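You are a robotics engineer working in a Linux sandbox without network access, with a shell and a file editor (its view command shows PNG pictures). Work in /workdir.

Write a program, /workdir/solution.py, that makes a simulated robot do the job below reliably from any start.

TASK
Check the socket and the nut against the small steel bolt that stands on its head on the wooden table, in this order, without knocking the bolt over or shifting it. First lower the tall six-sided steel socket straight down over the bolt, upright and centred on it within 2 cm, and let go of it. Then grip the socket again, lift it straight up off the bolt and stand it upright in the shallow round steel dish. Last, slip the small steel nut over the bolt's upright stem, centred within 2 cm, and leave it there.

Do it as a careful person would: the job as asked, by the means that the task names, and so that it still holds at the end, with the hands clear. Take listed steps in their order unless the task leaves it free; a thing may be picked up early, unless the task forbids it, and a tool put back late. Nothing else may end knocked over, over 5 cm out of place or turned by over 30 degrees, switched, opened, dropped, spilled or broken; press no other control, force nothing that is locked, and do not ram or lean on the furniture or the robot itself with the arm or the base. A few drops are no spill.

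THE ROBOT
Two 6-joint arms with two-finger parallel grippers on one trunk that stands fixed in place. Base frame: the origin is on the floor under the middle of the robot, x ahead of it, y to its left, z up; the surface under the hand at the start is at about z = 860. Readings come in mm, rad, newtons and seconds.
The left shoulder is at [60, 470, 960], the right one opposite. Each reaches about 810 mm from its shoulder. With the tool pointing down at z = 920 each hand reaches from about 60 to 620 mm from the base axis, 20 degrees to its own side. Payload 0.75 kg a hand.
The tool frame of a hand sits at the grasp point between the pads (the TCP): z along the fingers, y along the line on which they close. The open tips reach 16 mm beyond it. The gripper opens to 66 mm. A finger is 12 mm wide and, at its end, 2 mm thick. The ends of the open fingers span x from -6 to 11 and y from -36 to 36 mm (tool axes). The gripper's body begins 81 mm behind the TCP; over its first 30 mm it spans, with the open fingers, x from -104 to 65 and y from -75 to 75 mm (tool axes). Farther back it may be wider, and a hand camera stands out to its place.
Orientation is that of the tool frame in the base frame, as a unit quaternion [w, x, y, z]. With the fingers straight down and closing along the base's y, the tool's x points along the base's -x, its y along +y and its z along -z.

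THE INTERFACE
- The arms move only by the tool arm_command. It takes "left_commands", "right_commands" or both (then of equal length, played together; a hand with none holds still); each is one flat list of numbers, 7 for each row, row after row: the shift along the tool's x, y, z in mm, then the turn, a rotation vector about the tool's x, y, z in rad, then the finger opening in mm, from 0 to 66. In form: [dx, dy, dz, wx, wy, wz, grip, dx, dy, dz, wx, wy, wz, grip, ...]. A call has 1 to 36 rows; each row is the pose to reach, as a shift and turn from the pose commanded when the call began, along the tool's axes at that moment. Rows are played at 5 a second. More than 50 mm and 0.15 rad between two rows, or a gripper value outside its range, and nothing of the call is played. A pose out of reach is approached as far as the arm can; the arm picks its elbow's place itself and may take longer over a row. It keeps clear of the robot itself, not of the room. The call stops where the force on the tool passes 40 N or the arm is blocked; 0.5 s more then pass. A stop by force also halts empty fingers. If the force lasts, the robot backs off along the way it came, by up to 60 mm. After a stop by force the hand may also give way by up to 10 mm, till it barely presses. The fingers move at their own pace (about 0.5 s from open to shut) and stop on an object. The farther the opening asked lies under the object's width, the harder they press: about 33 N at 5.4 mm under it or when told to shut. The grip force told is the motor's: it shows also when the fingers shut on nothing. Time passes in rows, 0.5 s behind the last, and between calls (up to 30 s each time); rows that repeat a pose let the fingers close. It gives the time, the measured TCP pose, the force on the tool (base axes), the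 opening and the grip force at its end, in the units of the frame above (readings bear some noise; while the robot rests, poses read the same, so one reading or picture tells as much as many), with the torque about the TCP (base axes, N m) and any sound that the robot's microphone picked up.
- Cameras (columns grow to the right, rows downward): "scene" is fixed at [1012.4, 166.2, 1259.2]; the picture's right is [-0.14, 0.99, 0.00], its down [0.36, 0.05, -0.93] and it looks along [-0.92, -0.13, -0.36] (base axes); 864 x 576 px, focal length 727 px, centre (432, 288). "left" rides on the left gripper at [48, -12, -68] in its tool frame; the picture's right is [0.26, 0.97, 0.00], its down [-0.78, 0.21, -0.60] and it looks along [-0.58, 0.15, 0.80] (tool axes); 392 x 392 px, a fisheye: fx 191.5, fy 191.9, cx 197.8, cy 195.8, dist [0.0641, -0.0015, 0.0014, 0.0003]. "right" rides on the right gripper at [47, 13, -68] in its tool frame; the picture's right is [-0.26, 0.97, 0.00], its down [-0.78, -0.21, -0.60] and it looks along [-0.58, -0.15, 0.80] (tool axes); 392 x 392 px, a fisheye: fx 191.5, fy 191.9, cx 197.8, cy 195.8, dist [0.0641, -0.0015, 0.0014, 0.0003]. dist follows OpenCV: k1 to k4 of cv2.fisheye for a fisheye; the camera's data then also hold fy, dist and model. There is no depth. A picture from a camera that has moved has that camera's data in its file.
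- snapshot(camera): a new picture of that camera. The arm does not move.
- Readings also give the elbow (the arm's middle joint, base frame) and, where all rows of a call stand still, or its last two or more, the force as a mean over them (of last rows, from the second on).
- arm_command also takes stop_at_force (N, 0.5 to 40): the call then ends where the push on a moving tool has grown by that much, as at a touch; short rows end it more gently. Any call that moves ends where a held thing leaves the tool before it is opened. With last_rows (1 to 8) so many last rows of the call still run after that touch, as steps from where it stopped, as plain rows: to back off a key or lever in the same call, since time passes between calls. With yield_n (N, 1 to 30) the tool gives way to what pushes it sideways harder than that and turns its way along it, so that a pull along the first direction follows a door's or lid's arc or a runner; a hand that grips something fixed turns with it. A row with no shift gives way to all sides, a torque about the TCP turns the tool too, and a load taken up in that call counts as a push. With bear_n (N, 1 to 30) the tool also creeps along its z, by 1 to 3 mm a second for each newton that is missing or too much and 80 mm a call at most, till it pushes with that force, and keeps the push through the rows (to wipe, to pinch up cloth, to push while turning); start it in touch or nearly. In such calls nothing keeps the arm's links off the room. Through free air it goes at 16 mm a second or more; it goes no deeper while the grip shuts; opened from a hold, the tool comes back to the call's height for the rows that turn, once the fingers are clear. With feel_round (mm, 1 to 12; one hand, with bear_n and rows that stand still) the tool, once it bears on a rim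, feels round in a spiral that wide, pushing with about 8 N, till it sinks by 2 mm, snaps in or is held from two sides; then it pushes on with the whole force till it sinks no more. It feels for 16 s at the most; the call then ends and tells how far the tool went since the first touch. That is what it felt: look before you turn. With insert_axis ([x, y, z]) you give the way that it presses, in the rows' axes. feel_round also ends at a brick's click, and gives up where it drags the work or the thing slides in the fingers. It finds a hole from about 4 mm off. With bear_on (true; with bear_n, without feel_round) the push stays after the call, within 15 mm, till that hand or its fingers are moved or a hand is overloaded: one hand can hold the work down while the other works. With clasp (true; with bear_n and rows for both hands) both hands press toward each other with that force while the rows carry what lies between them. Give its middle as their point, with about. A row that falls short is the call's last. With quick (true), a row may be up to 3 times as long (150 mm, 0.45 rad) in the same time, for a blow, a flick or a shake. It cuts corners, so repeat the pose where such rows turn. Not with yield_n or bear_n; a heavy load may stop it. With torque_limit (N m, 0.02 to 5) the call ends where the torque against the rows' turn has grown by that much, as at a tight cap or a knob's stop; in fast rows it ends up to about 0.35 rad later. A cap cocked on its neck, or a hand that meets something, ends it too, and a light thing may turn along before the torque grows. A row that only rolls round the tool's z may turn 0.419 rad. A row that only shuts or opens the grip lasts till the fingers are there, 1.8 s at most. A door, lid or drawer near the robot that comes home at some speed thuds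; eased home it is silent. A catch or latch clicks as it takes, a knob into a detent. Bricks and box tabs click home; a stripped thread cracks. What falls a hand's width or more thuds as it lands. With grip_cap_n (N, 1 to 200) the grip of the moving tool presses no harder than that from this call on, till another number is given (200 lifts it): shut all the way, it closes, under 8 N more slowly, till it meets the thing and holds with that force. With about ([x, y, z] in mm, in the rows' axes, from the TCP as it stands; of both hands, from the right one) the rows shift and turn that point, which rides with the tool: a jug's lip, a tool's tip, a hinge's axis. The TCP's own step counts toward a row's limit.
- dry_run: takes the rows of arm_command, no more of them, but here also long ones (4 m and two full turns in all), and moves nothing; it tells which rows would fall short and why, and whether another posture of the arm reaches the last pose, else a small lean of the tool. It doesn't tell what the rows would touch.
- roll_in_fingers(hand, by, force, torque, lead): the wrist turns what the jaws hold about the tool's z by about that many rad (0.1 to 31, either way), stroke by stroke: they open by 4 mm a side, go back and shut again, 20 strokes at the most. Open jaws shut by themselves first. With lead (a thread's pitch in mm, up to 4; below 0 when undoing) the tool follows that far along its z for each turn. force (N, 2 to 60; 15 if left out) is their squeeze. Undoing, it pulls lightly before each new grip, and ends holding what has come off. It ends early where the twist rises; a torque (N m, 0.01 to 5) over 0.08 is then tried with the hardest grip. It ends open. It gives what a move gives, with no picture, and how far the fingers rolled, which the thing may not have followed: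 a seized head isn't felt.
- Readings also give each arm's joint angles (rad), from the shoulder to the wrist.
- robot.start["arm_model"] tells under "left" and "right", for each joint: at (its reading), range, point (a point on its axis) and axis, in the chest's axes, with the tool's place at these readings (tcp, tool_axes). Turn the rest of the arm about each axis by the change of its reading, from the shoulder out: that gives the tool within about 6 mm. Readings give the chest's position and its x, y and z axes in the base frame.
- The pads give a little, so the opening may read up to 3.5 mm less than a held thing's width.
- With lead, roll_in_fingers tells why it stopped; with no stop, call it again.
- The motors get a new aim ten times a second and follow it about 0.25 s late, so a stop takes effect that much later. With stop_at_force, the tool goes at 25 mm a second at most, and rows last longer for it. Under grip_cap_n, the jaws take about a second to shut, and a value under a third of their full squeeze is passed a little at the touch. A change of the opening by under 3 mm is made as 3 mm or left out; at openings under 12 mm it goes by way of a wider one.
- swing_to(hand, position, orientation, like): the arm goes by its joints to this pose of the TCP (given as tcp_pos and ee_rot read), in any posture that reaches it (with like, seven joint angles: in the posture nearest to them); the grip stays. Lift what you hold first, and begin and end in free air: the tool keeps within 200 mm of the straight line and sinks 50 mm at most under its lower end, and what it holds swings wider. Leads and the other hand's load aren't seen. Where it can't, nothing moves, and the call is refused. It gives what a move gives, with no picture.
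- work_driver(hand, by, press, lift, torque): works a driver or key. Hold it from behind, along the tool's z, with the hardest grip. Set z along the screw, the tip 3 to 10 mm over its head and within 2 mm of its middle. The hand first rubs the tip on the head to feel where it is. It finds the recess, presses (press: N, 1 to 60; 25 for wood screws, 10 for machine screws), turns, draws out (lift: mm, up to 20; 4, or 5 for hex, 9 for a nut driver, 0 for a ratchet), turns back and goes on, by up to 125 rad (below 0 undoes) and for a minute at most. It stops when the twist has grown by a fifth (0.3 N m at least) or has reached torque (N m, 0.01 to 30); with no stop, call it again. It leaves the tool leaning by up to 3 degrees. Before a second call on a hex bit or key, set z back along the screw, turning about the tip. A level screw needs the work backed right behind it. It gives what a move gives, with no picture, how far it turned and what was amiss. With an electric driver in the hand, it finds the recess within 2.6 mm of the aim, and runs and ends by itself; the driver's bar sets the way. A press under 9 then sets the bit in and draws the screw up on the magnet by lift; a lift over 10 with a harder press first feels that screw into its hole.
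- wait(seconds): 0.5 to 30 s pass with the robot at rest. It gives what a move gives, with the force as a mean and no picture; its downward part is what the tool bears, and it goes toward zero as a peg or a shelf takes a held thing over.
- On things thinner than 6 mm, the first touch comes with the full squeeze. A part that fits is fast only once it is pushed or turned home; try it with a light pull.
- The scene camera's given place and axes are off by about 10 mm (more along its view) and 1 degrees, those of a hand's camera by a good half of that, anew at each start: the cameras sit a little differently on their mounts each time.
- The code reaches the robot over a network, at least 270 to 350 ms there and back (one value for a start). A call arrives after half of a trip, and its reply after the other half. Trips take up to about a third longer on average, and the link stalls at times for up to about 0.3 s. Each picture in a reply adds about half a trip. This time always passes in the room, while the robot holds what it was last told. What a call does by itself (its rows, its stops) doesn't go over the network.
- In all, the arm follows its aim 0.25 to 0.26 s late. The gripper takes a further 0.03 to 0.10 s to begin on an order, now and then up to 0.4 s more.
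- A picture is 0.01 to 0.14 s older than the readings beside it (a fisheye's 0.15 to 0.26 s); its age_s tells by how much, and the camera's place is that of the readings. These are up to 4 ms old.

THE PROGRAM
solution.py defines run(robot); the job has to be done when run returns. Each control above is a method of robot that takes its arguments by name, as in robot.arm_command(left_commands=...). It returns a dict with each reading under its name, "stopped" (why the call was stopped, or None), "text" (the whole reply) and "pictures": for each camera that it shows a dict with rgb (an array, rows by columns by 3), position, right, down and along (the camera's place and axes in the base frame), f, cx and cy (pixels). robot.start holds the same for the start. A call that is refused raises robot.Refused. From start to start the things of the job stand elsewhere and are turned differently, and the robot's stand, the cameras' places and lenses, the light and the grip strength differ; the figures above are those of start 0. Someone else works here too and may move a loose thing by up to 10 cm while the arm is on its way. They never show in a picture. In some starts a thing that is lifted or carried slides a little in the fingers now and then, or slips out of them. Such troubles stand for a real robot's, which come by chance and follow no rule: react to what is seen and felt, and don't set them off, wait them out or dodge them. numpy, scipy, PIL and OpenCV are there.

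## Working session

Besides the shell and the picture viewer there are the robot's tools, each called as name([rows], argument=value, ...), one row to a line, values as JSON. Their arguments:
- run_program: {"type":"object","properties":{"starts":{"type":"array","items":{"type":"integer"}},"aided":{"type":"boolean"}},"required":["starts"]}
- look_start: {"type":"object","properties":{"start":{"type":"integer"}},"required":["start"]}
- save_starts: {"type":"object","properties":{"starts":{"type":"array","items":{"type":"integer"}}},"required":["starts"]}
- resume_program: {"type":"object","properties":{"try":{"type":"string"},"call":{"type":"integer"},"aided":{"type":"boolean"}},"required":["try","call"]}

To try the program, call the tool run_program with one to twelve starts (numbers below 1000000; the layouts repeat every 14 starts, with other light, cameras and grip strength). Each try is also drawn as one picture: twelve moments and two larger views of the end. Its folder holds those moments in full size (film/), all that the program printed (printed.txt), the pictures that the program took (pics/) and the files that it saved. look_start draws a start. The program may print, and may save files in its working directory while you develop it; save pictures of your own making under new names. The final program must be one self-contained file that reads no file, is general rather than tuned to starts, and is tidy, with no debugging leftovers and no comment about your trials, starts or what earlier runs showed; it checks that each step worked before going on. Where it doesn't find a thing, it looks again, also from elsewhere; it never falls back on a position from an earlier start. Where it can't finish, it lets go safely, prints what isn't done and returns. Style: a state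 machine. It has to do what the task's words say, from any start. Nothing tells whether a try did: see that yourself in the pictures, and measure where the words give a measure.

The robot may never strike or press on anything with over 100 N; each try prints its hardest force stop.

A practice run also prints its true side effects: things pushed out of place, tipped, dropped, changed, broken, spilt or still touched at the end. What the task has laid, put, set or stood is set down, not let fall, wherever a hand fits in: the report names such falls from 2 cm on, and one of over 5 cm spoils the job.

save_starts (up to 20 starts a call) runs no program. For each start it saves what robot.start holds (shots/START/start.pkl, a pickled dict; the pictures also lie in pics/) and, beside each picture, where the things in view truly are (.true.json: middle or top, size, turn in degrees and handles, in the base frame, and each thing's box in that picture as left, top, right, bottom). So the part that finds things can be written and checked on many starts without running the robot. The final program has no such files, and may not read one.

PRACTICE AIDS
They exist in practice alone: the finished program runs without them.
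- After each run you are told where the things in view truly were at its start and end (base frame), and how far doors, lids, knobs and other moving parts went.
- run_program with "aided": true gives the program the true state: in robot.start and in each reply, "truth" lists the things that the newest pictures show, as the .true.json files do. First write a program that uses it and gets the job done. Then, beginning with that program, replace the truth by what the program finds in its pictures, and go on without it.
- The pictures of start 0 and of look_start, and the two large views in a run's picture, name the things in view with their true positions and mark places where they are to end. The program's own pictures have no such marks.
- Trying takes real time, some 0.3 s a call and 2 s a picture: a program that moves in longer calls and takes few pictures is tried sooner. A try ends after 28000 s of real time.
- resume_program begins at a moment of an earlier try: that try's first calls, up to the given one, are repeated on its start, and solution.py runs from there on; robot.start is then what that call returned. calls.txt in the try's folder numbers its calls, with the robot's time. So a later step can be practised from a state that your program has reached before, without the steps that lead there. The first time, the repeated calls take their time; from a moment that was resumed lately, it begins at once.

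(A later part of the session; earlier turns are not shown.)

run_program(starts=[119,120,121,122,123,124,125])

```text
start 119: the program ran to its end; ended at 654 s after 356 calls; force stops 0; side effects: none; picture: runs/034_start119/film.png
truly, at the start (base frame, mm): deep plug socket middle [292.0, 103.0, 892.0], turned -79.0 degrees; bolt middle [425.0, -17.0, 876.0], turned -44.0 degrees; parts dish middle [574.0, 65.0, 873.0], turned 115.0 degrees; nut middle [321.0, -88.0, 865.0], turned -28.0 degrees; mixing cup middle [300.0, -250.0, 911.0], turned -90.0 degrees; two-cycle oil bottle cap middle [500.0, -250.0, 1004.0], turned -90.0 degrees; shop rag middle [302.0, -322.0, 865.0], its own corners [[343.0, -308.0, 861.0], [337.0, -305.0, 862.0], [327.0, -303.0, 861.0], [333.0, -273.0, 865.0]], 33% lying open; two-cycle oil bottle middle [500.0, -250.0, 935.0], turned -90.0 degrees; stir stick middle [240.0, -380.0, 863.0], turned -90.0 degrees; coolant overflow tank middle [610.0, -130.0, 920.0], turned -90.0 degrees; coolant bottle cap middle [560.0, -360.0, 1004.0], turned -90.0 degrees; mixing fuel bottle cap middle [450.0, -460.0, 1004.0], turned -90.0 degrees; rubber stamp middle [620.0, 250.0, 899.0], turned 180.0 degrees; coolant bottle middle [560.0, -360.0, 935.0], turned -90.0 degrees; mixing fuel bottle middle [450.0, -460.0, 935.0], turned -90.0 degrees
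truly, at the end (base frame, mm): deep plug socket middle [573.0, 66.0, 896.0], turned -40.0 degrees; bolt middle [423.0, -17.0, 876.0], turned -46.0 degrees; parts dish middle [574.0, 65.0, 873.0], turned 115.0 degrees; nut middle [423.0, -17.0, 871.0], turned 14.0 degrees; mixing cup middle [300.0, -250.0, 911.0], turned -90.0 degrees; stir stick middle [240.0, -380.0, 863.0], turned -90.0 degrees; shop rag middle [302.0, -322.0, 865.0], its own corners [[343.0, -308.0, 861.0], [337.0, -305.0, 862.0], [327.0, -303.0, 861.0], [333.0, -273.0, 865.0]], 33% lying open; mixing fuel bottle cap middle [450.0, -460.0, 1004.0], turned -90.0 degrees; two-cycle oil bottle cap middle [500.0, -250.0, 1004.0], turned -90.0 degrees; mixing fuel bottle middle [450.0, -460.0, 935.0], turned -90.0 degrees; two-cycle oil bottle middle [500.0, -250.0, 935.0], turned -90.0 degrees; coolant bottle cap middle [560.0, -360.0, 1004.0], turned -90.0 degrees; coolant bottle middle [560.0, -360.0, 935.0], turned -90.0 degrees
Done: lower the socket over the bolt (1.5 mm off centre).
Done: stand the socket in the dish (0.4 mm off centre).
Trouble: the nut does not go over the bolt.
Done: slip the nut over the bolt (1.0 mm off centre).

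start 120: the program ran to its end; ended at 784 s after 410 calls; force stops 0; side effects: none; picture: runs/034_start120/film.png
truly, at the start (base frame, mm): deep plug socket middle [307.0, 48.0, 892.0], turned -54.0 degrees; bolt middle [480.0, -60.0, 876.0], turned 28.0 degrees; parts dish middle [437.0, 123.0, 873.0], turned 153.0 degrees; nut middle [311.0, -93.0, 865.0], turned -156.0 degrees; mixing cup middle [300.0, -300.0, 911.0], turned -90.0 degrees; two-cycle oil bottle middle [500.0, -300.0, 935.0], turned -90.0 degrees; shop rag middle [302.0, -372.0, 865.0], its own corners [[343.0, -358.0, 861.0], [337.0, -355.0, 862.0], [327.0, -353.0, 861.0], [333.0, -323.0, 865.0]], 33% lying open; coolant overflow tank middle [610.0, -180.0, 920.0], turned -90.0 degrees; stir stick middle [240.0, -430.0, 863.0], turned -90.0 degrees; rubber stamp middle [620.0, 200.0, 899.0], turned -180.0 degrees; service card middle [600.0, 300.0, 861.0], turned -180.0 degrees; coolant bottle cap middle [560.0, -410.0, 1004.0], turned -90.0 degrees
truly, at the end (base frame, mm): deep plug socket middle [437.0, 121.0, 896.0], turned -86.0 degrees; bolt middle [479.0, -58.0, 876.0], turned 30.0 degrees; parts dish middle [437.0, 123.0, 873.0], turned 153.0 degrees; nut middle [479.0, -58.0, 871.0], turned 150.0 degrees; mixing cup middle [300.0, -300.0, 911.0], turned -90.0 degrees; stir stick middle [240.0, -430.0, 863.0], turned -90.0 degrees; shop rag middle [302.0, -372.0, 865.0], its own corners [[343.0, -358.0, 861.0], [337.0, -355.0, 862.0], [327.0, -353.0, 861.0], [333.0, -323.0, 865.0]], 33% lying open; mixing fuel bottle cap middle [450.0, -510.0, 1004.0], turned -90.0 degrees; two-cycle oil bottle middle [500.0, -300.0, 935.0], turned -90.0 degrees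; mixing fuel bottle middle [450.0, -510.0, 935.0], turned -90.0 degrees; coolant bottle cap middle [560.0, -410.0, 1004.0], turned -90.0 degrees; coolant bottle middle [560.0, -410.0, 935.0], turned -90.0 degrees
Done: lower the socket over the bolt (1.0 mm off centre).
Done: stand the socket in the dish (2.8 mm off centre).
Trouble: the nut has slid in the fingers.
Trouble: the nut does not go over the bolt.
Done: slip the nut over the bolt (0.4 mm off centre).

start 121: the program ran to its end; ended at 404 s after 205 calls; force stops 0; side effects: none; picture: runs/034_start121/film.png
truly, at the start (base frame, mm): deep plug socket middle [310.0, 218.0, 892.0], turned 176.0 degrees; bolt middle [384.0, 198.0, 876.0], turned 126.0 degrees; parts dish middle [549.0, 84.0, 873.0], turned 135.0 degrees; nut middle [310.0, 68.0, 865.0], turned 25.0 degrees; mixing fuel bottle cap middle [500.0, -410.0, 1004.0], turned -90.0 degrees; mixing fuel bottle middle [500.0, -410.0, 935.0], turned -90.0 degrees; stir stick middle [290.0, -330.0, 863.0], turned -90.0 degrees; shop rag middle [352.0, -272.0, 865.0], its own corners [[393.0, -258.0, 861.0], [387.0, -255.0, 862.0], [377.0, -253.0, 861.0], [383.0, -223.0, 865.0]], 33% lying open; coolant bottle cap middle [610.0, -310.0, 1004.0], turned -90.0 degrees; coolant bottle middle [610.0, -310.0, 935.0], turned -90.0 degrees; mixing cup middle [350.0, -200.0, 911.0], turned -90.0 degrees; two-cycle oil bottle cap middle [550.0, -200.0, 1004.0], turned -90.0 degrees; two-cycle oil bottle middle [550.0, -200.0, 935.0], turned -90.0 degrees; service card middle [650.0, 400.0, 861.0], turned -180.0 degrees; rubber stamp middle [670.0, 300.0, 899.0], turned -180.0 degrees
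truly, at the end (base frame, mm): deep plug socket middle [549.0, 85.0, 896.0], turned 141.0 degrees; bolt middle [384.0, 198.0, 876.0], turned 127.0 degrees; parts dish middle [549.0, 84.0, 873.0], turned 135.0 degrees; nut middle [384.0, 198.0, 871.0], turned 8.0 degrees; stir stick middle [290.0, -330.0, 863.0], turned -90.0 degrees; mixing cup middle [350.0, -200.0, 911.0], turned -90.0 degrees; shop rag middle [352.0, -272.0, 865.0], its own corners [[393.0, -258.0, 861.0], [387.0, -255.0, 862.0], [377.0, -253.0, 861.0], [383.0, -223.0, 865.0]], 33% lying open; mixing fuel bottle cap middle [500.0, -410.0, 1004.0], turned -90.0 degrees; mixing fuel bottle middle [500.0, -410.0, 935.0], turned -90.0 degrees; two-cycle oil bottle cap middle [550.0, -200.0, 1004.0], turned -90.0 degrees; coolant bottle cap middle [610.0, -310.0, 1004.0], turned -90.0 degrees; two-cycle oil bottle middle [550.0, -200.0, 935.0], turned -90.0 degrees
Done: lower the socket over the bolt (1.3 mm off centre).
Done: stand the socket in the dish (0.6 mm off centre).
Trouble: the nut is not seen where it was expected.
Done: slip the nut over the bolt (0.3 mm off centre).

start 122: the program ran to its end; ended at 514 s after 281 calls; force stops 0; side effects: none; picture: runs/034_start122/film.png
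truly, at the start (base frame, mm): deep plug socket middle [245.0, 217.0, 892.0], turned -74.0 degrees; bolt middle [315.0, -3.0, 876.0], turned 175.0 degrees; parts dish middle [496.0, 173.0, 873.0], turned -29.0 degrees; nut middle [263.0, -50.0, 865.0], turned 98.0 degrees; mixing cup middle [300.0, -250.0, 911.0], turned -90.0 degrees; two-cycle oil bottle cap middle [500.0, -250.0, 1004.0], turned -90.0 degrees; service card middle [600.0, 350.0, 861.0], turned -180.0 degrees; rubber stamp middle [620.0, 250.0, 899.0], turned -180.0 degrees; two-cycle oil bottle middle [500.0, -250.0, 935.0], turned -90.0 degrees; shop rag middle [302.0, -322.0, 865.0], its own corners [[343.0, -308.0, 861.0], [337.0, -305.0, 862.0], [327.0, -303.0, 861.0], [333.0, -273.0, 865.0]], 33% lying open; coolant overflow tank middle [610.0, -130.0, 920.0], turned -90.0 degrees; stir stick middle [240.0, -380.0, 863.0], turned -90.0 degrees; coolant bottle cap middle [560.0, -360.0, 1004.0], turned -90.0 degrees; mixing fuel bottle cap middle [450.0, -460.0, 1004.0], turned -90.0 degrees; coolant bottle middle [560.0, -360.0, 935.0], turned -90.0 degrees
truly, at the end (base frame, mm): deep plug socket middle [497.0, 172.0, 896.0], turned -34.0 degrees; bolt middle [315.0, -3.0, 876.0], turned 176.0 degrees; parts dish middle [496.0, 173.0, 873.0], turned -29.0 degrees; nut middle [315.0, -3.0, 871.0], turned 56.0 degrees; mixing cup middle [300.0, -250.0, 911.0], turned -90.0 degrees; stir stick middle [240.0, -380.0, 863.0], turned -90.0 degrees; shop rag middle [302.0, -322.0, 865.0], its own corners [[343.0, -308.0, 861.0], [337.0, -305.0, 862.0], [327.0, -303.0, 861.0], [333.0, -273.0, 865.0]], 33% lying open; mixing fuel bottle cap middle [450.0, -460.0, 1004.0], turned -90.0 degrees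; two-cycle oil bottle cap middle [500.0, -250.0, 1004.0], turned -90.0 degrees; mixing fuel bottle middle [450.0, -460.0, 935.0], turned -90.0 degrees; two-cycle oil bottle middle [500.0, -250.0, 935.0], turned -90.0 degrees; coolant bottle cap middle [560.0, -360.0, 1004.0], turned -90.0 degrees; coolant bottle middle [560.0, -360.0, 935.0], turned -90.0 degrees
Done: lower the socket over the bolt (0.5 mm off centre).
Done: stand the socket in the dish (1.4 mm off centre).
Trouble: the nut has slid in the fingers.
Done: slip the nut over the bolt (0.6 mm off centre).

start 123: the program ran to its end; ended at 666 s after 357 calls; force stops 0; side effects: none; picture: runs/034_start123/film.png
truly, at the start (base frame, mm): deep plug socket middle [310.0, 168.0, 892.0], turned 62.0 degrees; bolt middle [376.0, 53.0, 876.0], turned -126.0 degrees; parts dish middle [576.0, 159.0, 873.0], turned -162.0 degrees; nut middle [226.0, -54.0, 865.0], turned 125.0 degrees; mixing cup middle [300.0, -200.0, 911.0], turned -90.0 degrees; two-cycle oil bottle cap middle [500.0, -200.0, 1004.0], turned -90.0 degrees; shop rag middle [302.0, -272.0, 865.0], its own corners [[343.0, -258.0, 861.0], [337.0, -255.0, 862.0], [327.0, -253.0, 861.0], [333.0, -223.0, 865.0]], 33% lying open; two-cycle oil bottle middle [500.0, -200.0, 935.0], turned -90.0 degrees; stir stick middle [240.0, -330.0, 863.0], turned -90.0 degrees; rubber stamp middle [620.0, 300.0, 899.0], turned 180.0 degrees; coolant overflow tank middle [610.0, -80.0, 920.0], turned -90.0 degrees; coolant bottle cap middle [560.0, -310.0, 1004.0], turned -90.0 degrees; mixing fuel bottle cap middle [450.0, -410.0, 1004.0], turned -90.0 degrees; service card middle [600.0, 400.0, 861.0], turned 180.0 degrees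; coolant bottle middle [560.0, -310.0, 935.0], turned -90.0 degrees; mixing fuel bottle middle [450.0, -410.0, 935.0], turned -90.0 degrees
truly, at the end (base frame, mm): deep plug socket middle [574.0, 157.0, 896.0], turned 88.0 degrees; bolt middle [376.0, 53.0, 876.0], turned -127.0 degrees; parts dish middle [576.0, 159.0, 873.0], turned -162.0 degrees; nut middle [376.0, 53.0, 871.0], turned 112.0 degrees; stir stick middle [240.0, -330.0, 863.0], turned -90.0 degrees; mixing cup middle [300.0, -200.0, 911.0], turned -90.0 degrees; mixing fuel bottle cap middle [450.0, -410.0, 1004.0], turned -90.0 degrees; shop rag middle [302.0, -272.0, 865.0], its own corners [[343.0, -258.0, 861.0], [337.0, -255.0, 862.0], [327.0, -253.0, 861.0], [333.0, -223.0, 865.0]], 33% lying open; mixing fuel bottle middle [450.0, -410.0, 935.0], turned -90.0 degrees; two-cycle oil bottle cap middle [500.0, -200.0, 1004.0], turned -90.0 degrees; coolant bottle cap middle [560.0, -310.0, 1004.0], turned -90.0 degrees; two-cycle oil bottle middle [500.0, -200.0, 935.0], turned -90.0 degrees; coolant bottle middle [560.0, -310.0, 935.0], turned -90.0 degrees
Done: lower the socket over the bolt (1.4 mm off centre).
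Done: stand the socket in the dish (1.7 mm off centre).
Trouble: the nut does not go over the bolt.
Done: slip the nut over the bolt (0.2 mm off centre).

start 124: the program ran to its end; ended at 702 s after 369 calls; force stops 0; side effects: none; picture: runs/034_start124/film.png
truly, at the start (base frame, mm): deep plug socket middle [344.0, 106.0, 892.0], turned 34.0 degrees; bolt middle [389.0, -114.0, 876.0], turned 40.0 degrees; parts dish middle [390.0, 252.0, 873.0], turned -99.0 degrees; nut middle [256.0, -174.0, 865.0], turned 28.0 degrees; mixing cup middle [300.0, -250.0, 911.0], turned -90.0 degrees; two-cycle oil bottle cap middle [500.0, -250.0, 1004.0], turned -90.0 degrees; two-cycle oil bottle middle [500.0, -250.0, 935.0], turned -90.0 degrees; shop rag middle [302.0, -322.0, 865.0], its own corners [[343.0, -308.0, 861.0], [337.0, -305.0, 862.0], [327.0, -303.0, 861.0], [333.0, -273.0, 865.0]], 33% lying open; stir stick middle [240.0, -380.0, 863.0], turned -90.0 degrees; coolant bottle cap middle [560.0, -360.0, 1004.0], turned -90.0 degrees; mixing fuel bottle cap middle [450.0, -460.0, 1004.0], turned -90.0 degrees; coolant overflow tank middle [610.0, -130.0, 920.0], turned -90.0 degrees; coolant bottle middle [560.0, -360.0, 935.0], turned -90.0 degrees; mixing fuel bottle middle [450.0, -460.0, 935.0], turned -90.0 degrees; rubber stamp middle [620.0, 250.0, 899.0], turned 180.0 degrees
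truly, at the end (base frame, mm): deep plug socket middle [391.0, 250.0, 896.0], turned 54.0 degrees; bolt middle [389.0, -112.0, 876.0], turned 39.0 degrees; parts dish middle [390.0, 252.0, 873.0], turned -99.0 degrees; nut middle [389.0, -112.0, 871.0], turned -21.0 degrees; mixing cup middle [300.0, -250.0, 911.0], turned -90.0 degrees; stir stick middle [240.0, -380.0, 863.0], turned -90.0 degrees; shop rag middle [302.0, -322.0, 865.0], its own corners [[343.0, -308.0, 861.0], [337.0, -305.0, 862.0], [327.0, -303.0, 861.0], [333.0, -273.0, 865.0]], 33% lying open; mixing fuel bottle cap middle [450.0, -460.0, 1004.0], turned -90.0 degrees; two-cycle oil bottle cap middle [500.0, -250.0, 1004.0], turned -90.0 degrees; mixing fuel bottle middle [450.0, -460.0, 935.0], turned -90.0 degrees; two-cycle oil bottle middle [500.0, -250.0, 935.0], turned -90.0 degrees; coolant bottle cap middle [560.0, -360.0, 1004.0], turned -90.0 degrees; coolant bottle middle [560.0, -360.0, 935.0], turned -90.0 degrees
Done: lower the socket over the bolt (1.5 mm off centre).
Done: stand the socket in the dish (1.5 mm off centre).
Trouble: the nut does not go over the bolt.
Done: slip the nut over the bolt (0.4 mm off centre).

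start 125: the program ran to its end; ended at 415 s after 211 calls; force stops 0; side effects: none; picture: runs/034_start125/film.png
truly, at the start (base frame, mm): deep plug socket middle [278.0, -3.0, 892.0], turned -126.0 degrees; bolt middle [408.0, -41.0, 876.0], turned -66.0 degrees; parts dish middle [440.0, 180.0, 873.0], turned 52.0 degrees; nut middle [365.0, -116.0, 865.0], turned 109.0 degrees; mixing cup middle [300.0, -300.0, 911.0], turned -90.0 degrees; two-cycle oil bottle cap middle [500.0, -300.0, 1004.0], turned -90.0 degrees; shop rag middle [302.0, -372.0, 865.0], its own corners [[342.0, -358.0, 861.0], [337.0, -355.0, 862.0], [327.0, -353.0, 861.0], [333.0, -323.0, 865.0]], 33% lying open; two-cycle oil bottle middle [500.0, -300.0, 935.0], turned -90.0 degrees; stir stick middle [240.0, -430.0, 863.0], turned -90.0 degrees; coolant overflow tank middle [610.0, -180.0, 920.0], turned -90.0 degrees; rubber stamp middle [620.0, 200.0, 899.0], turned 180.0 degrees; service card middle [600.0, 300.0, 861.0], turned 180.0 degrees
truly, at the end (base frame, mm): deep plug socket middle [440.0, 180.0, 896.0], turned -97.0 degrees; bolt middle [409.0, -40.0, 876.0], turned -64.0 degrees; parts dish middle [440.0, 180.0, 873.0], turned 52.0 degrees; nut middle [409.0, -40.0, 871.0], turned 116.0 degrees; mixing cup middle [300.0, -300.0, 911.0], turned -90.0 degrees; stir stick middle [240.0, -430.0, 863.0], turned -90.0 degrees; shop rag middle [302.0, -372.0, 865.0], its own corners [[342.0, -358.0, 861.0], [337.0, -355.0, 862.0], [327.0, -353.0, 861.0], [333.0, -323.0, 865.0]], 33% lying open; mixing fuel bottle cap middle [450.0, -510.0, 1004.0], turned -90.0 degrees; two-cycle oil bottle cap middle [500.0, -300.0, 1004.0], turned -90.0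 degrees; mixing fuel bottle middle [450.0, -510.0, 935.0], turned -90.0 degrees; two-cycle oil bottle middle [500.0, -300.0, 935.0], turned -90.0 degrees; coolant bottle middle [560.0, -410.0, 935.0], turned -90.0 degrees
Done: lower the socket over the bolt (0.7 mm off centre).
Done: stand the socket in the dish (0.7 mm off centre).
Done: slip the nut over the bolt (1.2 mm off centre).
```

```bash
cd /workdir && cmp solution.py final_v2.py && echo same && python t_lint.py; wc -l solution.py; ls -d */ | head -40; find . -name 'film.png' -newer final_v2.py | head -20
```

```text
same
edges unused {'eye'}
attrs set()
1728 lines; long: []
[]
1727 solution.py
cache/
pics/
runs/
shots/
src/
src_ctx6/
src_ctx7/
src_ctx9/
start0/
```

```bash
cd /workdir && ls runs | tail -5; ls runs/034* | head -20; ls runs/034/* | head -40
```

```text
034_start121
034_start122
034_start123
034_start124
034_start125
runs/034_start119:
calls.txt
film
film.png
pics
printed.txt
solution.py

runs/034_start120:
calls.txt
film
film.png
pics
printed.txt
solution.py

runs/034_start121:
calls.txt
film
film.pngls: cannot access 'runs/034/*': No such file or directory
```

View /workdir/runs/034_start124/film.png

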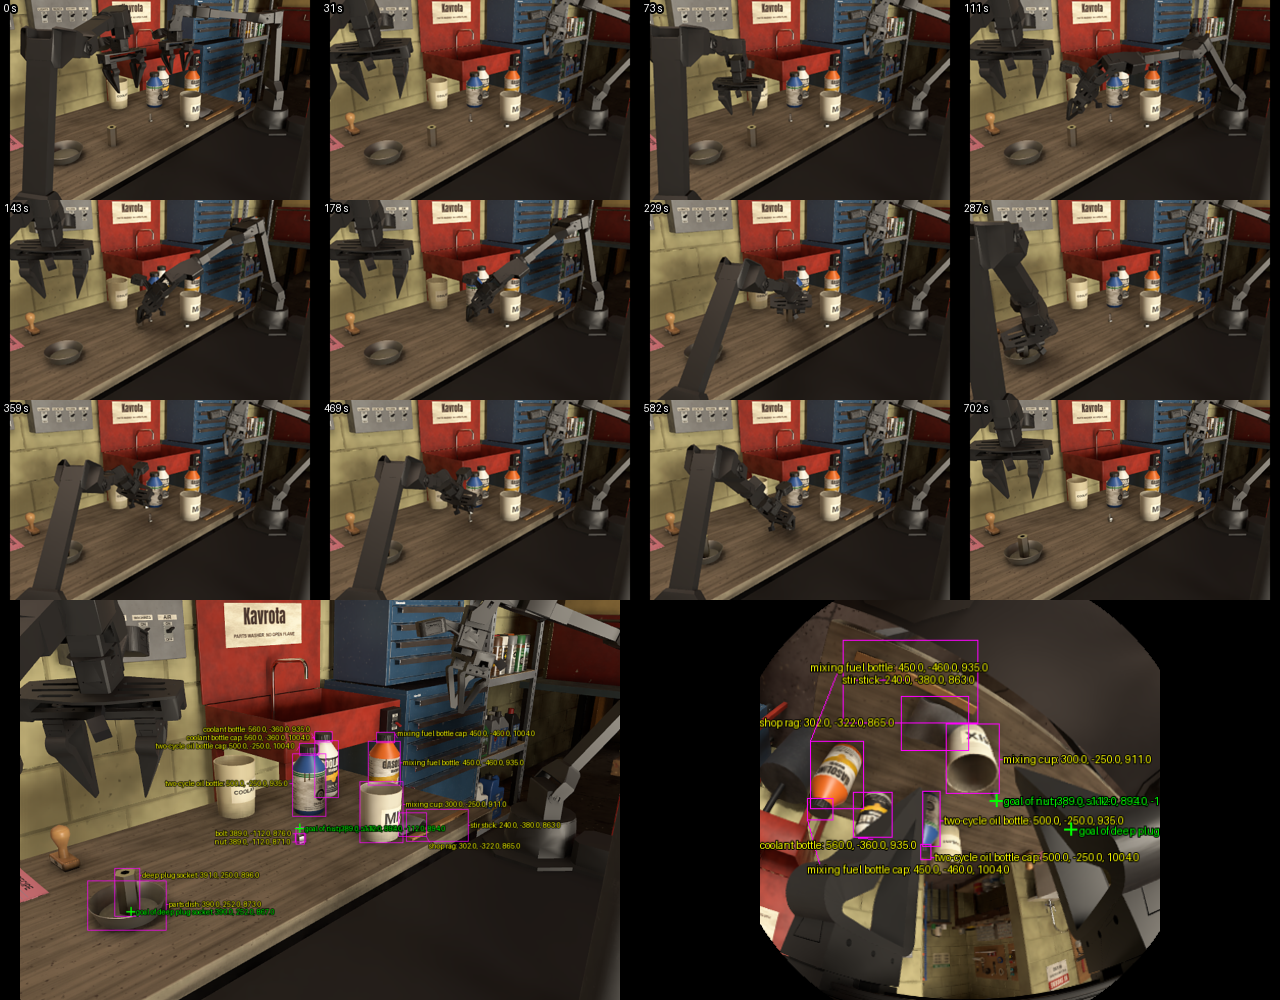

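```bash
cd /workdir && cat runs/034_start124/printed.txt | tail -40
```

```text
Done: lower the socket over the bolt (1.5 mm off centre).
Done: stand the socket in the dish (1.5 mm off centre).
Trouble: the nut does not go over the bolt.
Done: slip the nut over the bolt (0.4 mm off centre).
```

run_program(starts=[126,127,128,129,130,131,132])

```text
start 126: the program ran to its end; ended at 650 s after 356 calls; force stops 0; side effects: none; picture: runs/035_start126/film.png
truly, at the start (base frame, mm): deep plug socket middle [301.0, 215.0, 892.0], turned -7.0 degrees; bolt middle [346.0, -11.0, 876.0], turned -15.0 degrees; parts dish middle [477.0, 74.0, 873.0], turned -150.0 degrees; nut middle [255.0, -118.0, 865.0], turned -74.0 degrees; mixing cup middle [300.0, -250.0, 911.0], turned -90.0 degrees; two-cycle oil bottle cap middle [500.0, -250.0, 1004.0], turned -90.0 degrees; shop rag middle [302.0, -322.0, 865.0], its own corners [[343.0, -308.0, 861.0], [337.0, -305.0, 862.0], [327.0, -303.0, 861.0], [333.0, -273.0, 865.0]], 33% lying open; two-cycle oil bottle middle [500.0, -250.0, 935.0], turned -90.0 degrees; stir stick middle [240.0, -380.0, 863.0], turned -90.0 degrees; coolant overflow tank middle [610.0, -130.0, 920.0], turned -90.0 degrees; rubber stamp middle [620.0, 250.0, 899.0], turned 180.0 degrees; mixing fuel bottle middle [450.0, -460.0, 935.0], turned -90.0 degrees
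truly, at the end (base frame, mm): deep plug socket middle [477.0, 73.0, 896.0], turned 16.0 degrees; bolt middle [347.0, -10.0, 876.0], turned -15.0 degrees; parts dish middle [477.0, 74.0, 873.0], turned -150.0 degrees; nut middle [347.0, -10.0, 871.0], turned -75.0 degrees; mixing cup middle [300.0, -250.0, 911.0], turned -90.0 degrees; stir stick middle [240.0, -380.0, 863.0], turned -90.0 degrees; shop rag middle [302.0, -322.0, 865.0], its own corners [[343.0, -308.0, 861.0], [337.0, -305.0, 862.0], [327.0, -303.0, 861.0], [333.0, -273.0, 865.0]], 33% lying open; mixing fuel bottle cap middle [450.0, -460.0, 1004.0], turned -90.0 degrees; two-cycle oil bottle cap middle [500.0, -250.0, 1004.0], turned -90.0 degrees; mixing fuel bottle middle [450.0, -460.0, 935.0], turned -90.0 degrees; two-cycle oil bottle middle [500.0, -250.0, 935.0], turned -90.0 degrees; coolant bottle middle [560.0, -360.0, 935.0], turned -90.0 degrees
Done: lower the socket over the bolt (1.1 mm off centre).
Done: stand the socket in the dish (1.5 mm off centre).
Trouble: the nut does not go over the bolt.
Done: slip the nut over the bolt (1.2 mm off centre).

start 127: the program ran to its end; ended at 649 s after 339 calls; force stops 0; side effects: none; picture: runs/035_start127/film.png
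truly, at the start (base frame, mm): deep plug socket middle [290.0, 157.0, 892.0], turned -98.0 degrees; bolt middle [343.0, 87.0, 876.0], turned -98.0 degrees; parts dish middle [474.0, 79.0, 873.0], turned 15.0 degrees; nut middle [300.0, -4.0, 865.0], turned -152.0 degrees; mixing cup middle [300.0, -200.0, 911.0], turned -90.0 degrees; two-cycle oil bottle cap middle [500.0, -200.0, 1004.0], turned -90.0 degrees; two-cycle oil bottle middle [500.0, -200.0, 935.0], turned -90.0 degrees; shop rag middle [302.0, -272.0, 865.0], its own corners [[343.0, -258.0, 861.0], [337.0, -255.0, 862.0], [327.0, -253.0, 861.0], [333.0, -223.0, 865.0]], 33% lying open; stir stick middle [240.0, -330.0, 863.0], turned -90.0 degrees; coolant overflow tank middle [610.0, -80.0, 920.0], turned -90.0 degrees; coolant bottle cap middle [560.0, -310.0, 1004.0], turned -90.0 degrees; rubber stamp middle [620.0, 300.0, 899.0], turned 180.0 degrees; coolant bottle middle [560.0, -310.0, 935.0], turned -90.0 degrees; mixing fuel bottle middle [450.0, -410.0, 935.0], turned -90.0 degrees; service card middle [600.0, 400.0, 861.0], turned 180.0 degrees
truly, at the end (base frame, mm): deep plug socket middle [473.0, 79.0, 896.0], turned -103.0 degrees; bolt middle [343.0, 86.0, 876.0], turned -97.0 degrees; parts dish middle [474.0, 79.0, 873.0], turned 15.0 degrees; nut middle [343.0, 86.0, 871.0], turned -97.0 degrees; stir stick middle [240.0, -330.0, 863.0], turned -90.0 degrees; mixing cup middle [300.0, -200.0, 911.0], turned -90.0 degrees; mixing fuel bottle cap middle [450.0, -410.0, 1004.0], turned -90.0 degrees; shop rag middle [302.0, -272.0, 865.0], its own corners [[343.0, -258.0, 861.0], [337.0, -255.0, 862.0], [327.0, -253.0, 861.0], [333.0, -223.0, 865.0]], 33% lying open; mixing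 fuel bottle middle [450.0, -410.0, 935.0], turned -90.0 degrees; two-cycle oil bottle cap middle [500.0, -200.0, 1004.0], turned -90.0 degrees; coolant bottle cap middle [560.0, -310.0, 1004.0], turned -90.0 degrees; two-cycle oil bottle middle [500.0, -200.0, 935.0], turned -90.0 degrees; coolant bottle middle [560.0, -310.0, 935.0], turned -90.0 degrees
Trouble: the socket has slid in the fingers.
Done: lower the socket over the bolt (1.4 mm off centre).
Done: stand the socket in the dish (0.4 mm off centre).
Trouble: the nut has slid in the fingers.
Trouble: the nut has slid in the fingers.
Trouble: the nut has slid in the fingers.
Done: slip the nut over the bolt (0.6 mm off centre).

start 128: the program ran to its end; ended at 690 s after 385 calls; force stops 0; side effects: none; picture: runs/035_start128/film.png
truly, at the start (base frame, mm): deep plug socket middle [240.0, 59.0, 892.0], turned -17.0 degrees; bolt middle [358.0, 15.0, 876.0], turned -158.0 degrees; parts dish middle [454.0, -20.0, 873.0], turned 99.0 degrees; nut middle [341.0, -211.0, 865.0], turned -177.0 degrees; mixing cup middle [300.0, -300.0, 911.0], turned -90.0 degrees; two-cycle oil bottle cap middle [500.0, -300.0, 1004.0], turned -90.0 degrees; two-cycle oil bottle middle [500.0, -300.0, 935.0], turned -90.0 degrees; shop rag middle [302.0, -372.0, 865.0], its own corners [[342.0, -358.0, 861.0], [337.0, -355.0, 862.0], [327.0, -353.0, 861.0], [333.0, -323.0, 865.0]], 33% lying open; stir stick middle [240.0, -430.0, 863.0], turned -90.0 degrees; coolant overflow tank middle [610.0, -180.0, 920.0], turned -90.0 degrees; rubber stamp middle [620.0, 200.0, 899.0], turned 180.0 degrees; service card middle [600.0, 300.0, 861.0], turned 180.0 degrees
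truly, at the end (base frame, mm): deep plug socket middle [455.0, -21.0, 896.0], turned 9.0 degrees; bolt middle [360.0, 16.0, 876.0], turned -156.0 degrees; parts dish middle [454.0, -20.0, 873.0], turned 99.0 degrees; nut middle [360.0, 16.0, 871.0], turned -96.0 degrees; mixing cup middle [300.0, -300.0, 911.0], turned -90.0 degrees; shop rag middle [302.0, -372.0, 865.0], its own corners [[342.0, -358.0, 861.0], [337.0, -355.0, 862.0], [327.0, -353.0, 861.0], [333.0, -323.0, 865.0]], 33% lying open; stir stick middle [240.0, -430.0, 863.0], turned -90.0 degrees; two-cycle oil bottle cap middle [500.0, -300.0, 1004.0], turned -90.0 degrees; mixing fuel bottle cap middle [450.0, -510.0, 1004.0], turned -90.0 degrees; two-cycle oil bottle middle [500.0, -300.0, 935.0], turned -90.0 degrees; mixing fuel bottle middle [450.0, -510.0, 935.0], turned -90.0 degrees; coolant bottle middle [560.0, -410.0, 935.0], turned -90.0 degrees
Done: lower the socket over the bolt (1.2 mm off centre).
Done: stand the socket in the dish (1.4 mm off centre).
Trouble: the nut does not go over the bolt.
Done: slip the nut over the bolt (1.8 mm off centre).

start 129: the program ran to its end; ended at 617 s after 307 calls; force stops 0; side effects: none; picture: runs/035_start129/film.png
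truly, at the start (base frame, mm): deep plug socket middle [292.0, 88.0, 892.0], turned -92.0 degrees; bolt middle [409.0, -2.0, 876.0], turned -141.0 degrees; parts dish middle [603.0, 54.0, 873.0], turned 128.0 degrees; nut middle [292.0, -113.0, 865.0], turned 87.0 degrees; mixing cup middle [350.0, -250.0, 911.0], turned -90.0 degrees; two-cycle oil bottle cap middle [550.0, -250.0, 1004.0], turned -90.0 degrees; shop rag middle [352.0, -322.0, 865.0], its own corners [[393.0, -308.0, 861.0], [387.0, -305.0, 862.0], [377.0, -303.0, 861.0], [383.0, -273.0, 865.0]], 33% lying open; two-cycle oil bottle middle [550.0, -250.0, 935.0], turned -90.0 degrees; stir stick middle [290.0, -380.0, 863.0], turned -90.0 degrees; coolant overflow tank middle [660.0, -130.0, 920.0], turned -90.0 degrees; rubber stamp middle [670.0, 250.0, 899.0], turned 180.0 degrees; coolant bottle cap middle [610.0, -360.0, 1004.0], turned -90.0 degrees; mixing fuel bottle cap middle [500.0, -460.0, 1004.0], turned -90.0 degrees
truly, at the end (base frame, mm): deep plug socket middle [602.0, 54.0, 896.0], turned -37.0 degrees; bolt middle [409.0, -1.0, 876.0], turned -138.0 degrees; parts dish middle [603.0, 54.0, 873.0], turned 128.0 degrees; nut middle [409.0, -1.0, 871.0], turned 163.0 degrees; mixing cup middle [350.0, -250.0, 911.0], turned -90.0 degrees; stir stick middle [290.0, -380.0, 863.0], turned -90.0 degrees; shop rag middle [352.0, -322.0, 865.0], its own corners [[393.0, -308.0, 861.0], [387.0, -305.0, 862.0], [377.0, -303.0, 861.0], [383.0, -273.0, 865.0]], 33% lying open; mixing fuel bottle cap middle [500.0, -460.0, 1004.0], turned -90.0 degrees; two-cycle oil bottle cap middle [550.0, -250.0, 1004.0], turned -90.0 degrees; mixing fuel bottle middle [500.0, -460.0, 935.0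], turned -90.0 degrees; two-cycle oil bottle middle [550.0, -250.0, 935.0], turned -90.0 degrees
Done: lower the socket over the bolt (0.9 mm off centre).
Trouble: the socket has slid in the fingers.
Trouble: the socket has slid in the fingers.
Done: stand the socket in the dish (0.3 mm off centre).
Trouble: the nut is not seen where it was expected.
Trouble: the nut has slid in the fingers.
Done: slip the nut over the bolt (1.0 mm off centre).

start 130: the program ran to its end; ended at 792 s after 433 calls; force stops 0; side effects: none; picture: runs/035_start130/film.png
truly, at the start (base frame, mm): deep plug socket middle [356.0, 108.0, 892.0], turned 36.0 degrees; bolt middle [419.0, -63.0, 876.0], turned -125.0 degrees; parts dish middle [561.0, 67.0, 873.0], turned 17.0 degrees; nut middle [358.0, -134.0, 865.0], turned -174.0 degrees; mixing cup middle [350.0, -250.0, 911.0], turned -90.0 degrees; shop rag middle [352.0, -322.0, 865.0], its own corners [[393.0, -308.0, 861.0], [387.0, -305.0, 862.0], [377.0, -303.0, 861.0], [383.0, -273.0, 865.0]], 33% lying open; two-cycle oil bottle cap middle [550.0, -250.0, 1004.0], turned -90.0 degrees; stir stick middle [290.0, -380.0, 863.0], turned -90.0 degrees; two-cycle oil bottle middle [550.0, -250.0, 935.0], turned -90.0 degrees; mixing fuel bottle cap middle [500.0, -460.0, 1004.0], turned -90.0 degrees; coolant overflow tank middle [660.0, -130.0, 920.0], turned -90.0 degrees; coolant bottle cap middle [610.0, -360.0, 1004.0], turned -90.0 degrees; mixing fuel bottle middle [500.0, -460.0, 935.0], turned -90.0 degrees
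truly, at the end (base frame, mm): deep plug socket middle [560.0, 67.0, 896.0], turned 20.0 degrees; bolt middle [419.0, -62.0, 876.0], turned -122.0 degrees; parts dish middle [561.0, 67.0, 873.0], turned 17.0 degrees; nut middle [419.0, -62.0, 871.0], turned -62.0 degrees; stir stick middle [290.0, -380.0, 863.0], turned -90.0 degrees; mixing cup middle [350.0, -250.0, 911.0], turned -90.0 degrees; shop rag middle [352.0, -322.0, 865.0], its own corners [[393.0, -308.0, 861.0], [387.0, -305.0, 862.0], [377.0, -303.0, 861.0], [383.0, -273.0, 865.0]], 33% lying open; mixing fuel bottle cap middle [500.0, -460.0, 1004.0], turned -90.0 degrees; two-cycle oil bottle cap middle [550.0, -250.0, 1004.0], turned -90.0 degrees; mixing fuel bottle middle [500.0, -460.0, 935.0], turned -90.0 degrees; two-cycle oil bottle middle [550.0, -250.0, 935.0], turned -90.0 degrees; coolant bottle cap middle [610.0, -360.0, 1004.0], turned -90.0 degrees
Done: lower the socket over the bolt (0.1 mm off centre).
Done: stand the socket in the dish (0.6 mm off centre).
Trouble: the nut does not go over the bolt.
Done: slip the nut over the bolt (0.7 mm off centre).

start 131: the program ran to its end; ended at 955 s after 507 calls; force stops 0; side effects: none; picture: runs/035_start131/film.png
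truly, at the start (base frame, mm): deep plug socket middle [339.0, 191.0, 892.0], turned -65.0 degrees; bolt middle [437.0, 11.0, 876.0], turned 162.0 degrees; parts dish middle [541.0, 128.0, 873.0], turned -115.0 degrees; nut middle [402.0, -104.0, 865.0], turned 96.0 degrees; mixing cup middle [350.0, -200.0, 911.0], turned -90.0 degrees; shop rag middle [352.0, -272.0, 865.0], its own corners [[393.0, -258.0, 861.0], [387.0, -255.0, 862.0], [377.0, -253.0, 861.0], [383.0, -223.0, 865.0]], 33% lying open; two-cycle oil bottle cap middle [550.0, -200.0, 1004.0], turned -90.0 degrees; stir stick middle [290.0, -330.0, 863.0], turned -90.0 degrees; two-cycle oil bottle middle [550.0, -200.0, 935.0], turned -90.0 degrees; rubber stamp middle [670.0, 300.0, 899.0], turned 180.0 degrees; mixing fuel bottle cap middle [500.0, -410.0, 1004.0], turned -90.0 degrees; coolant bottle cap middle [610.0, -310.0, 1004.0], turned -90.0 degrees; service card middle [650.0, 400.0, 861.0], turned 180.0 degrees; mixing fuel bottle middle [500.0, -410.0, 935.0], turned -90.0 degrees; coolant overflow tank middle [660.0, -80.0, 920.0], turned -90.0 degrees; coolant bottle middle [610.0, -310.0, 935.0], turned -90.0 degrees
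truly, at the end (base frame, mm): deep plug socket middle [541.0, 127.0, 896.0], turned 40.0 degrees; bolt middle [438.0, 12.0, 876.0], turned 163.0 degrees; parts dish middle [541.0, 128.0, 873.0], turned -115.0 degrees; nut middle [438.0, 12.0, 871.0], turned -77.0 degrees; stir stick middle [290.0, -330.0, 863.0], turned -90.0 degrees; mixing cup middle [350.0, -200.0, 911.0], turned -90.0 degrees; shop rag middle [352.0, -272.0, 865.0], its own corners [[393.0, -258.0, 861.0], [387.0, -255.0, 862.0], [377.0, -253.0, 861.0], [383.0, -223.0, 865.0]], 33% lying open; mixing fuel bottle cap middle [500.0, -410.0, 1004.0], turned -90.0 degrees; mixing fuel bottle middle [500.0, -410.0, 935.0], turned -90.0 degrees; two-cycle oil bottle cap middle [550.0, -200.0, 1004.0], turned -90.0 degrees; two-cycle oil bottle middle [550.0, -200.0, 935.0], turned -90.0 degrees; coolant bottle cap middle [610.0, -310.0, 1004.0], turned -90.0 degrees
Done: lower the socket over the bolt (0.6 mm off centre).
Trouble: the socket has slid in the fingers.
Done: stand the socket in the dish (1.0 mm off centre).
Trouble: the nut has slid in the fingers.
Trouble: the nut has slid in the fingers.
Trouble: the nut does not go over the bolt.
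Done: slip the nut over the bolt (0.7 mm off centre).

start 132: the program ran to its end; ended at 1508 s after 740 calls; force stops 0; side effects: none; picture: runs/035_start132/film.png
truly, at the start (base frame, mm): deep plug socket middle [450.0, 173.0, 892.0], turned 65.0 degrees; bolt middle [555.0, 6.0, 876.0], turned -165.0 degrees; parts dish middle [644.0, 153.0, 873.0], turned -17.0 degrees; nut middle [432.0, -64.0, 865.0], turned -149.0 degrees; mixing cup middle [350.0, -250.0, 911.0], turned -90.0 degrees; shop rag middle [352.0, -322.0, 865.0], its own corners [[393.0, -308.0, 861.0], [387.0, -305.0, 862.0], [377.0, -303.0, 861.0], [383.0, -273.0, 865.0]], 33% lying open; two-cycle oil bottle cap middle [550.0, -250.0, 1004.0], turned -90.0 degrees; two-cycle oil bottle middle [550.0, -250.0, 935.0], turned -90.0 degrees; stir stick middle [290.0, -380.0, 863.0], turned -90.0 degrees; coolant overflow tank middle [660.0, -130.0, 920.0], turned -90.0 degrees; coolant bottle cap middle [610.0, -360.0, 1004.0], turned -90.0 degrees; mixing fuel bottle cap middle [500.0, -460.0, 1004.0], turned -90.0 degrees; rubber stamp middle [670.0, 250.0, 899.0], turned 180.0 degrees
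truly, at the end (base frame, mm): deep plug socket middle [644.0, 153.0, 896.0], turned 59.0 degrees; bolt middle [555.0, 6.0, 876.0], turned -166.0 degrees; parts dish middle [644.0, 153.0, 873.0], turned -17.0 degrees; nut middle [555.0, 6.0, 871.0], turned -166.0 degrees; mixing cup middle [350.0, -250.0, 911.0], turned -90.0 degrees; stir stick middle [290.0, -380.0, 863.0], turned -90.0 degrees; shop rag middle [352.0, -322.0, 865.0], its own corners [[393.0, -308.0, 861.0], [387.0, -305.0, 862.0], [377.0, -303.0, 861.0], [383.0, -273.0, 865.0]], 33% lying open; mixing fuel bottle cap middle [500.0, -460.0, 1004.0], turned -90.0 degrees; two-cycle oil bottle cap middle [550.0, -250.0, 1004.0], turned -90.0 degrees; mixing fuel bottle middle [500.0, -460.0, 935.0], turned -90.0 degrees; two-cycle oil bottle middle [550.0, -250.0, 935.0], turned -90.0 degrees; coolant bottle cap middle [610.0, -360.0, 1004.0], turned -90.0 degrees
Done: lower the socket over the bolt (1.0 mm off centre).
Done: stand the socket in the dish (0.9 mm off centre).
Trouble: the nut is not seen where it was expected.
Trouble: the nut does not go over the bolt.
Trouble: a move of the left arm was refused: row 3 steps farther than a row can; nothing moved.
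Trouble: a move of the right arm was refused: row 3 steps farther than a row can; nothing moved.
Trouble: a move of the left arm was refused: row 3 steps farther than a row can; nothing moved.
Trouble: a move of the right arm was refused: row 3 steps farther than a row can; nothing moved.
Trouble: a move of the left arm was refused: row 3 steps farther than a row can; nothing moved.
Trouble: a move of the right arm was refused: row 3 steps farther than a row can; nothing moved.
Trouble: a move of the left arm was refused: row 3 steps farther than a row can; nothing moved.
Trouble: a move of the right arm was refused: row 3 steps farther than a row can; nothing moved.
Trouble: a move of the left arm was refused: row 3 steps farther than a row can; nothing moved.
Trouble: a move of the right arm was refused: row 3 steps farther than a row can; nothing moved.
Trouble: a move of the left arm was refused: row 3 steps farther than a row can; nothing moved.
Trouble: a move of the right arm was refused: row 3 steps farther than a row can; nothing moved.
Trouble: a move of the left arm was refused: row 3 steps farther than a row can; nothing moved.
Trouble: a move of the right arm was refused: row 3 steps farther than a row can; nothing moved.
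Trouble: a move of the left arm was refused: row 3 steps farther than a row can; nothing moved.
Trouble: a move of the right arm was refused: row 3 steps farther than a row can; nothing moved.
Trouble: the nut has slid in the fingers.
Trouble: the nut has slid in the fingers.
Trouble: the nut has slid in the fingers.
Trouble: the nut has slid in the fingers.
Trouble: the nut has slid in the fingers.
Done: slip the nut over the bolt (0.4 mm off centre).
```

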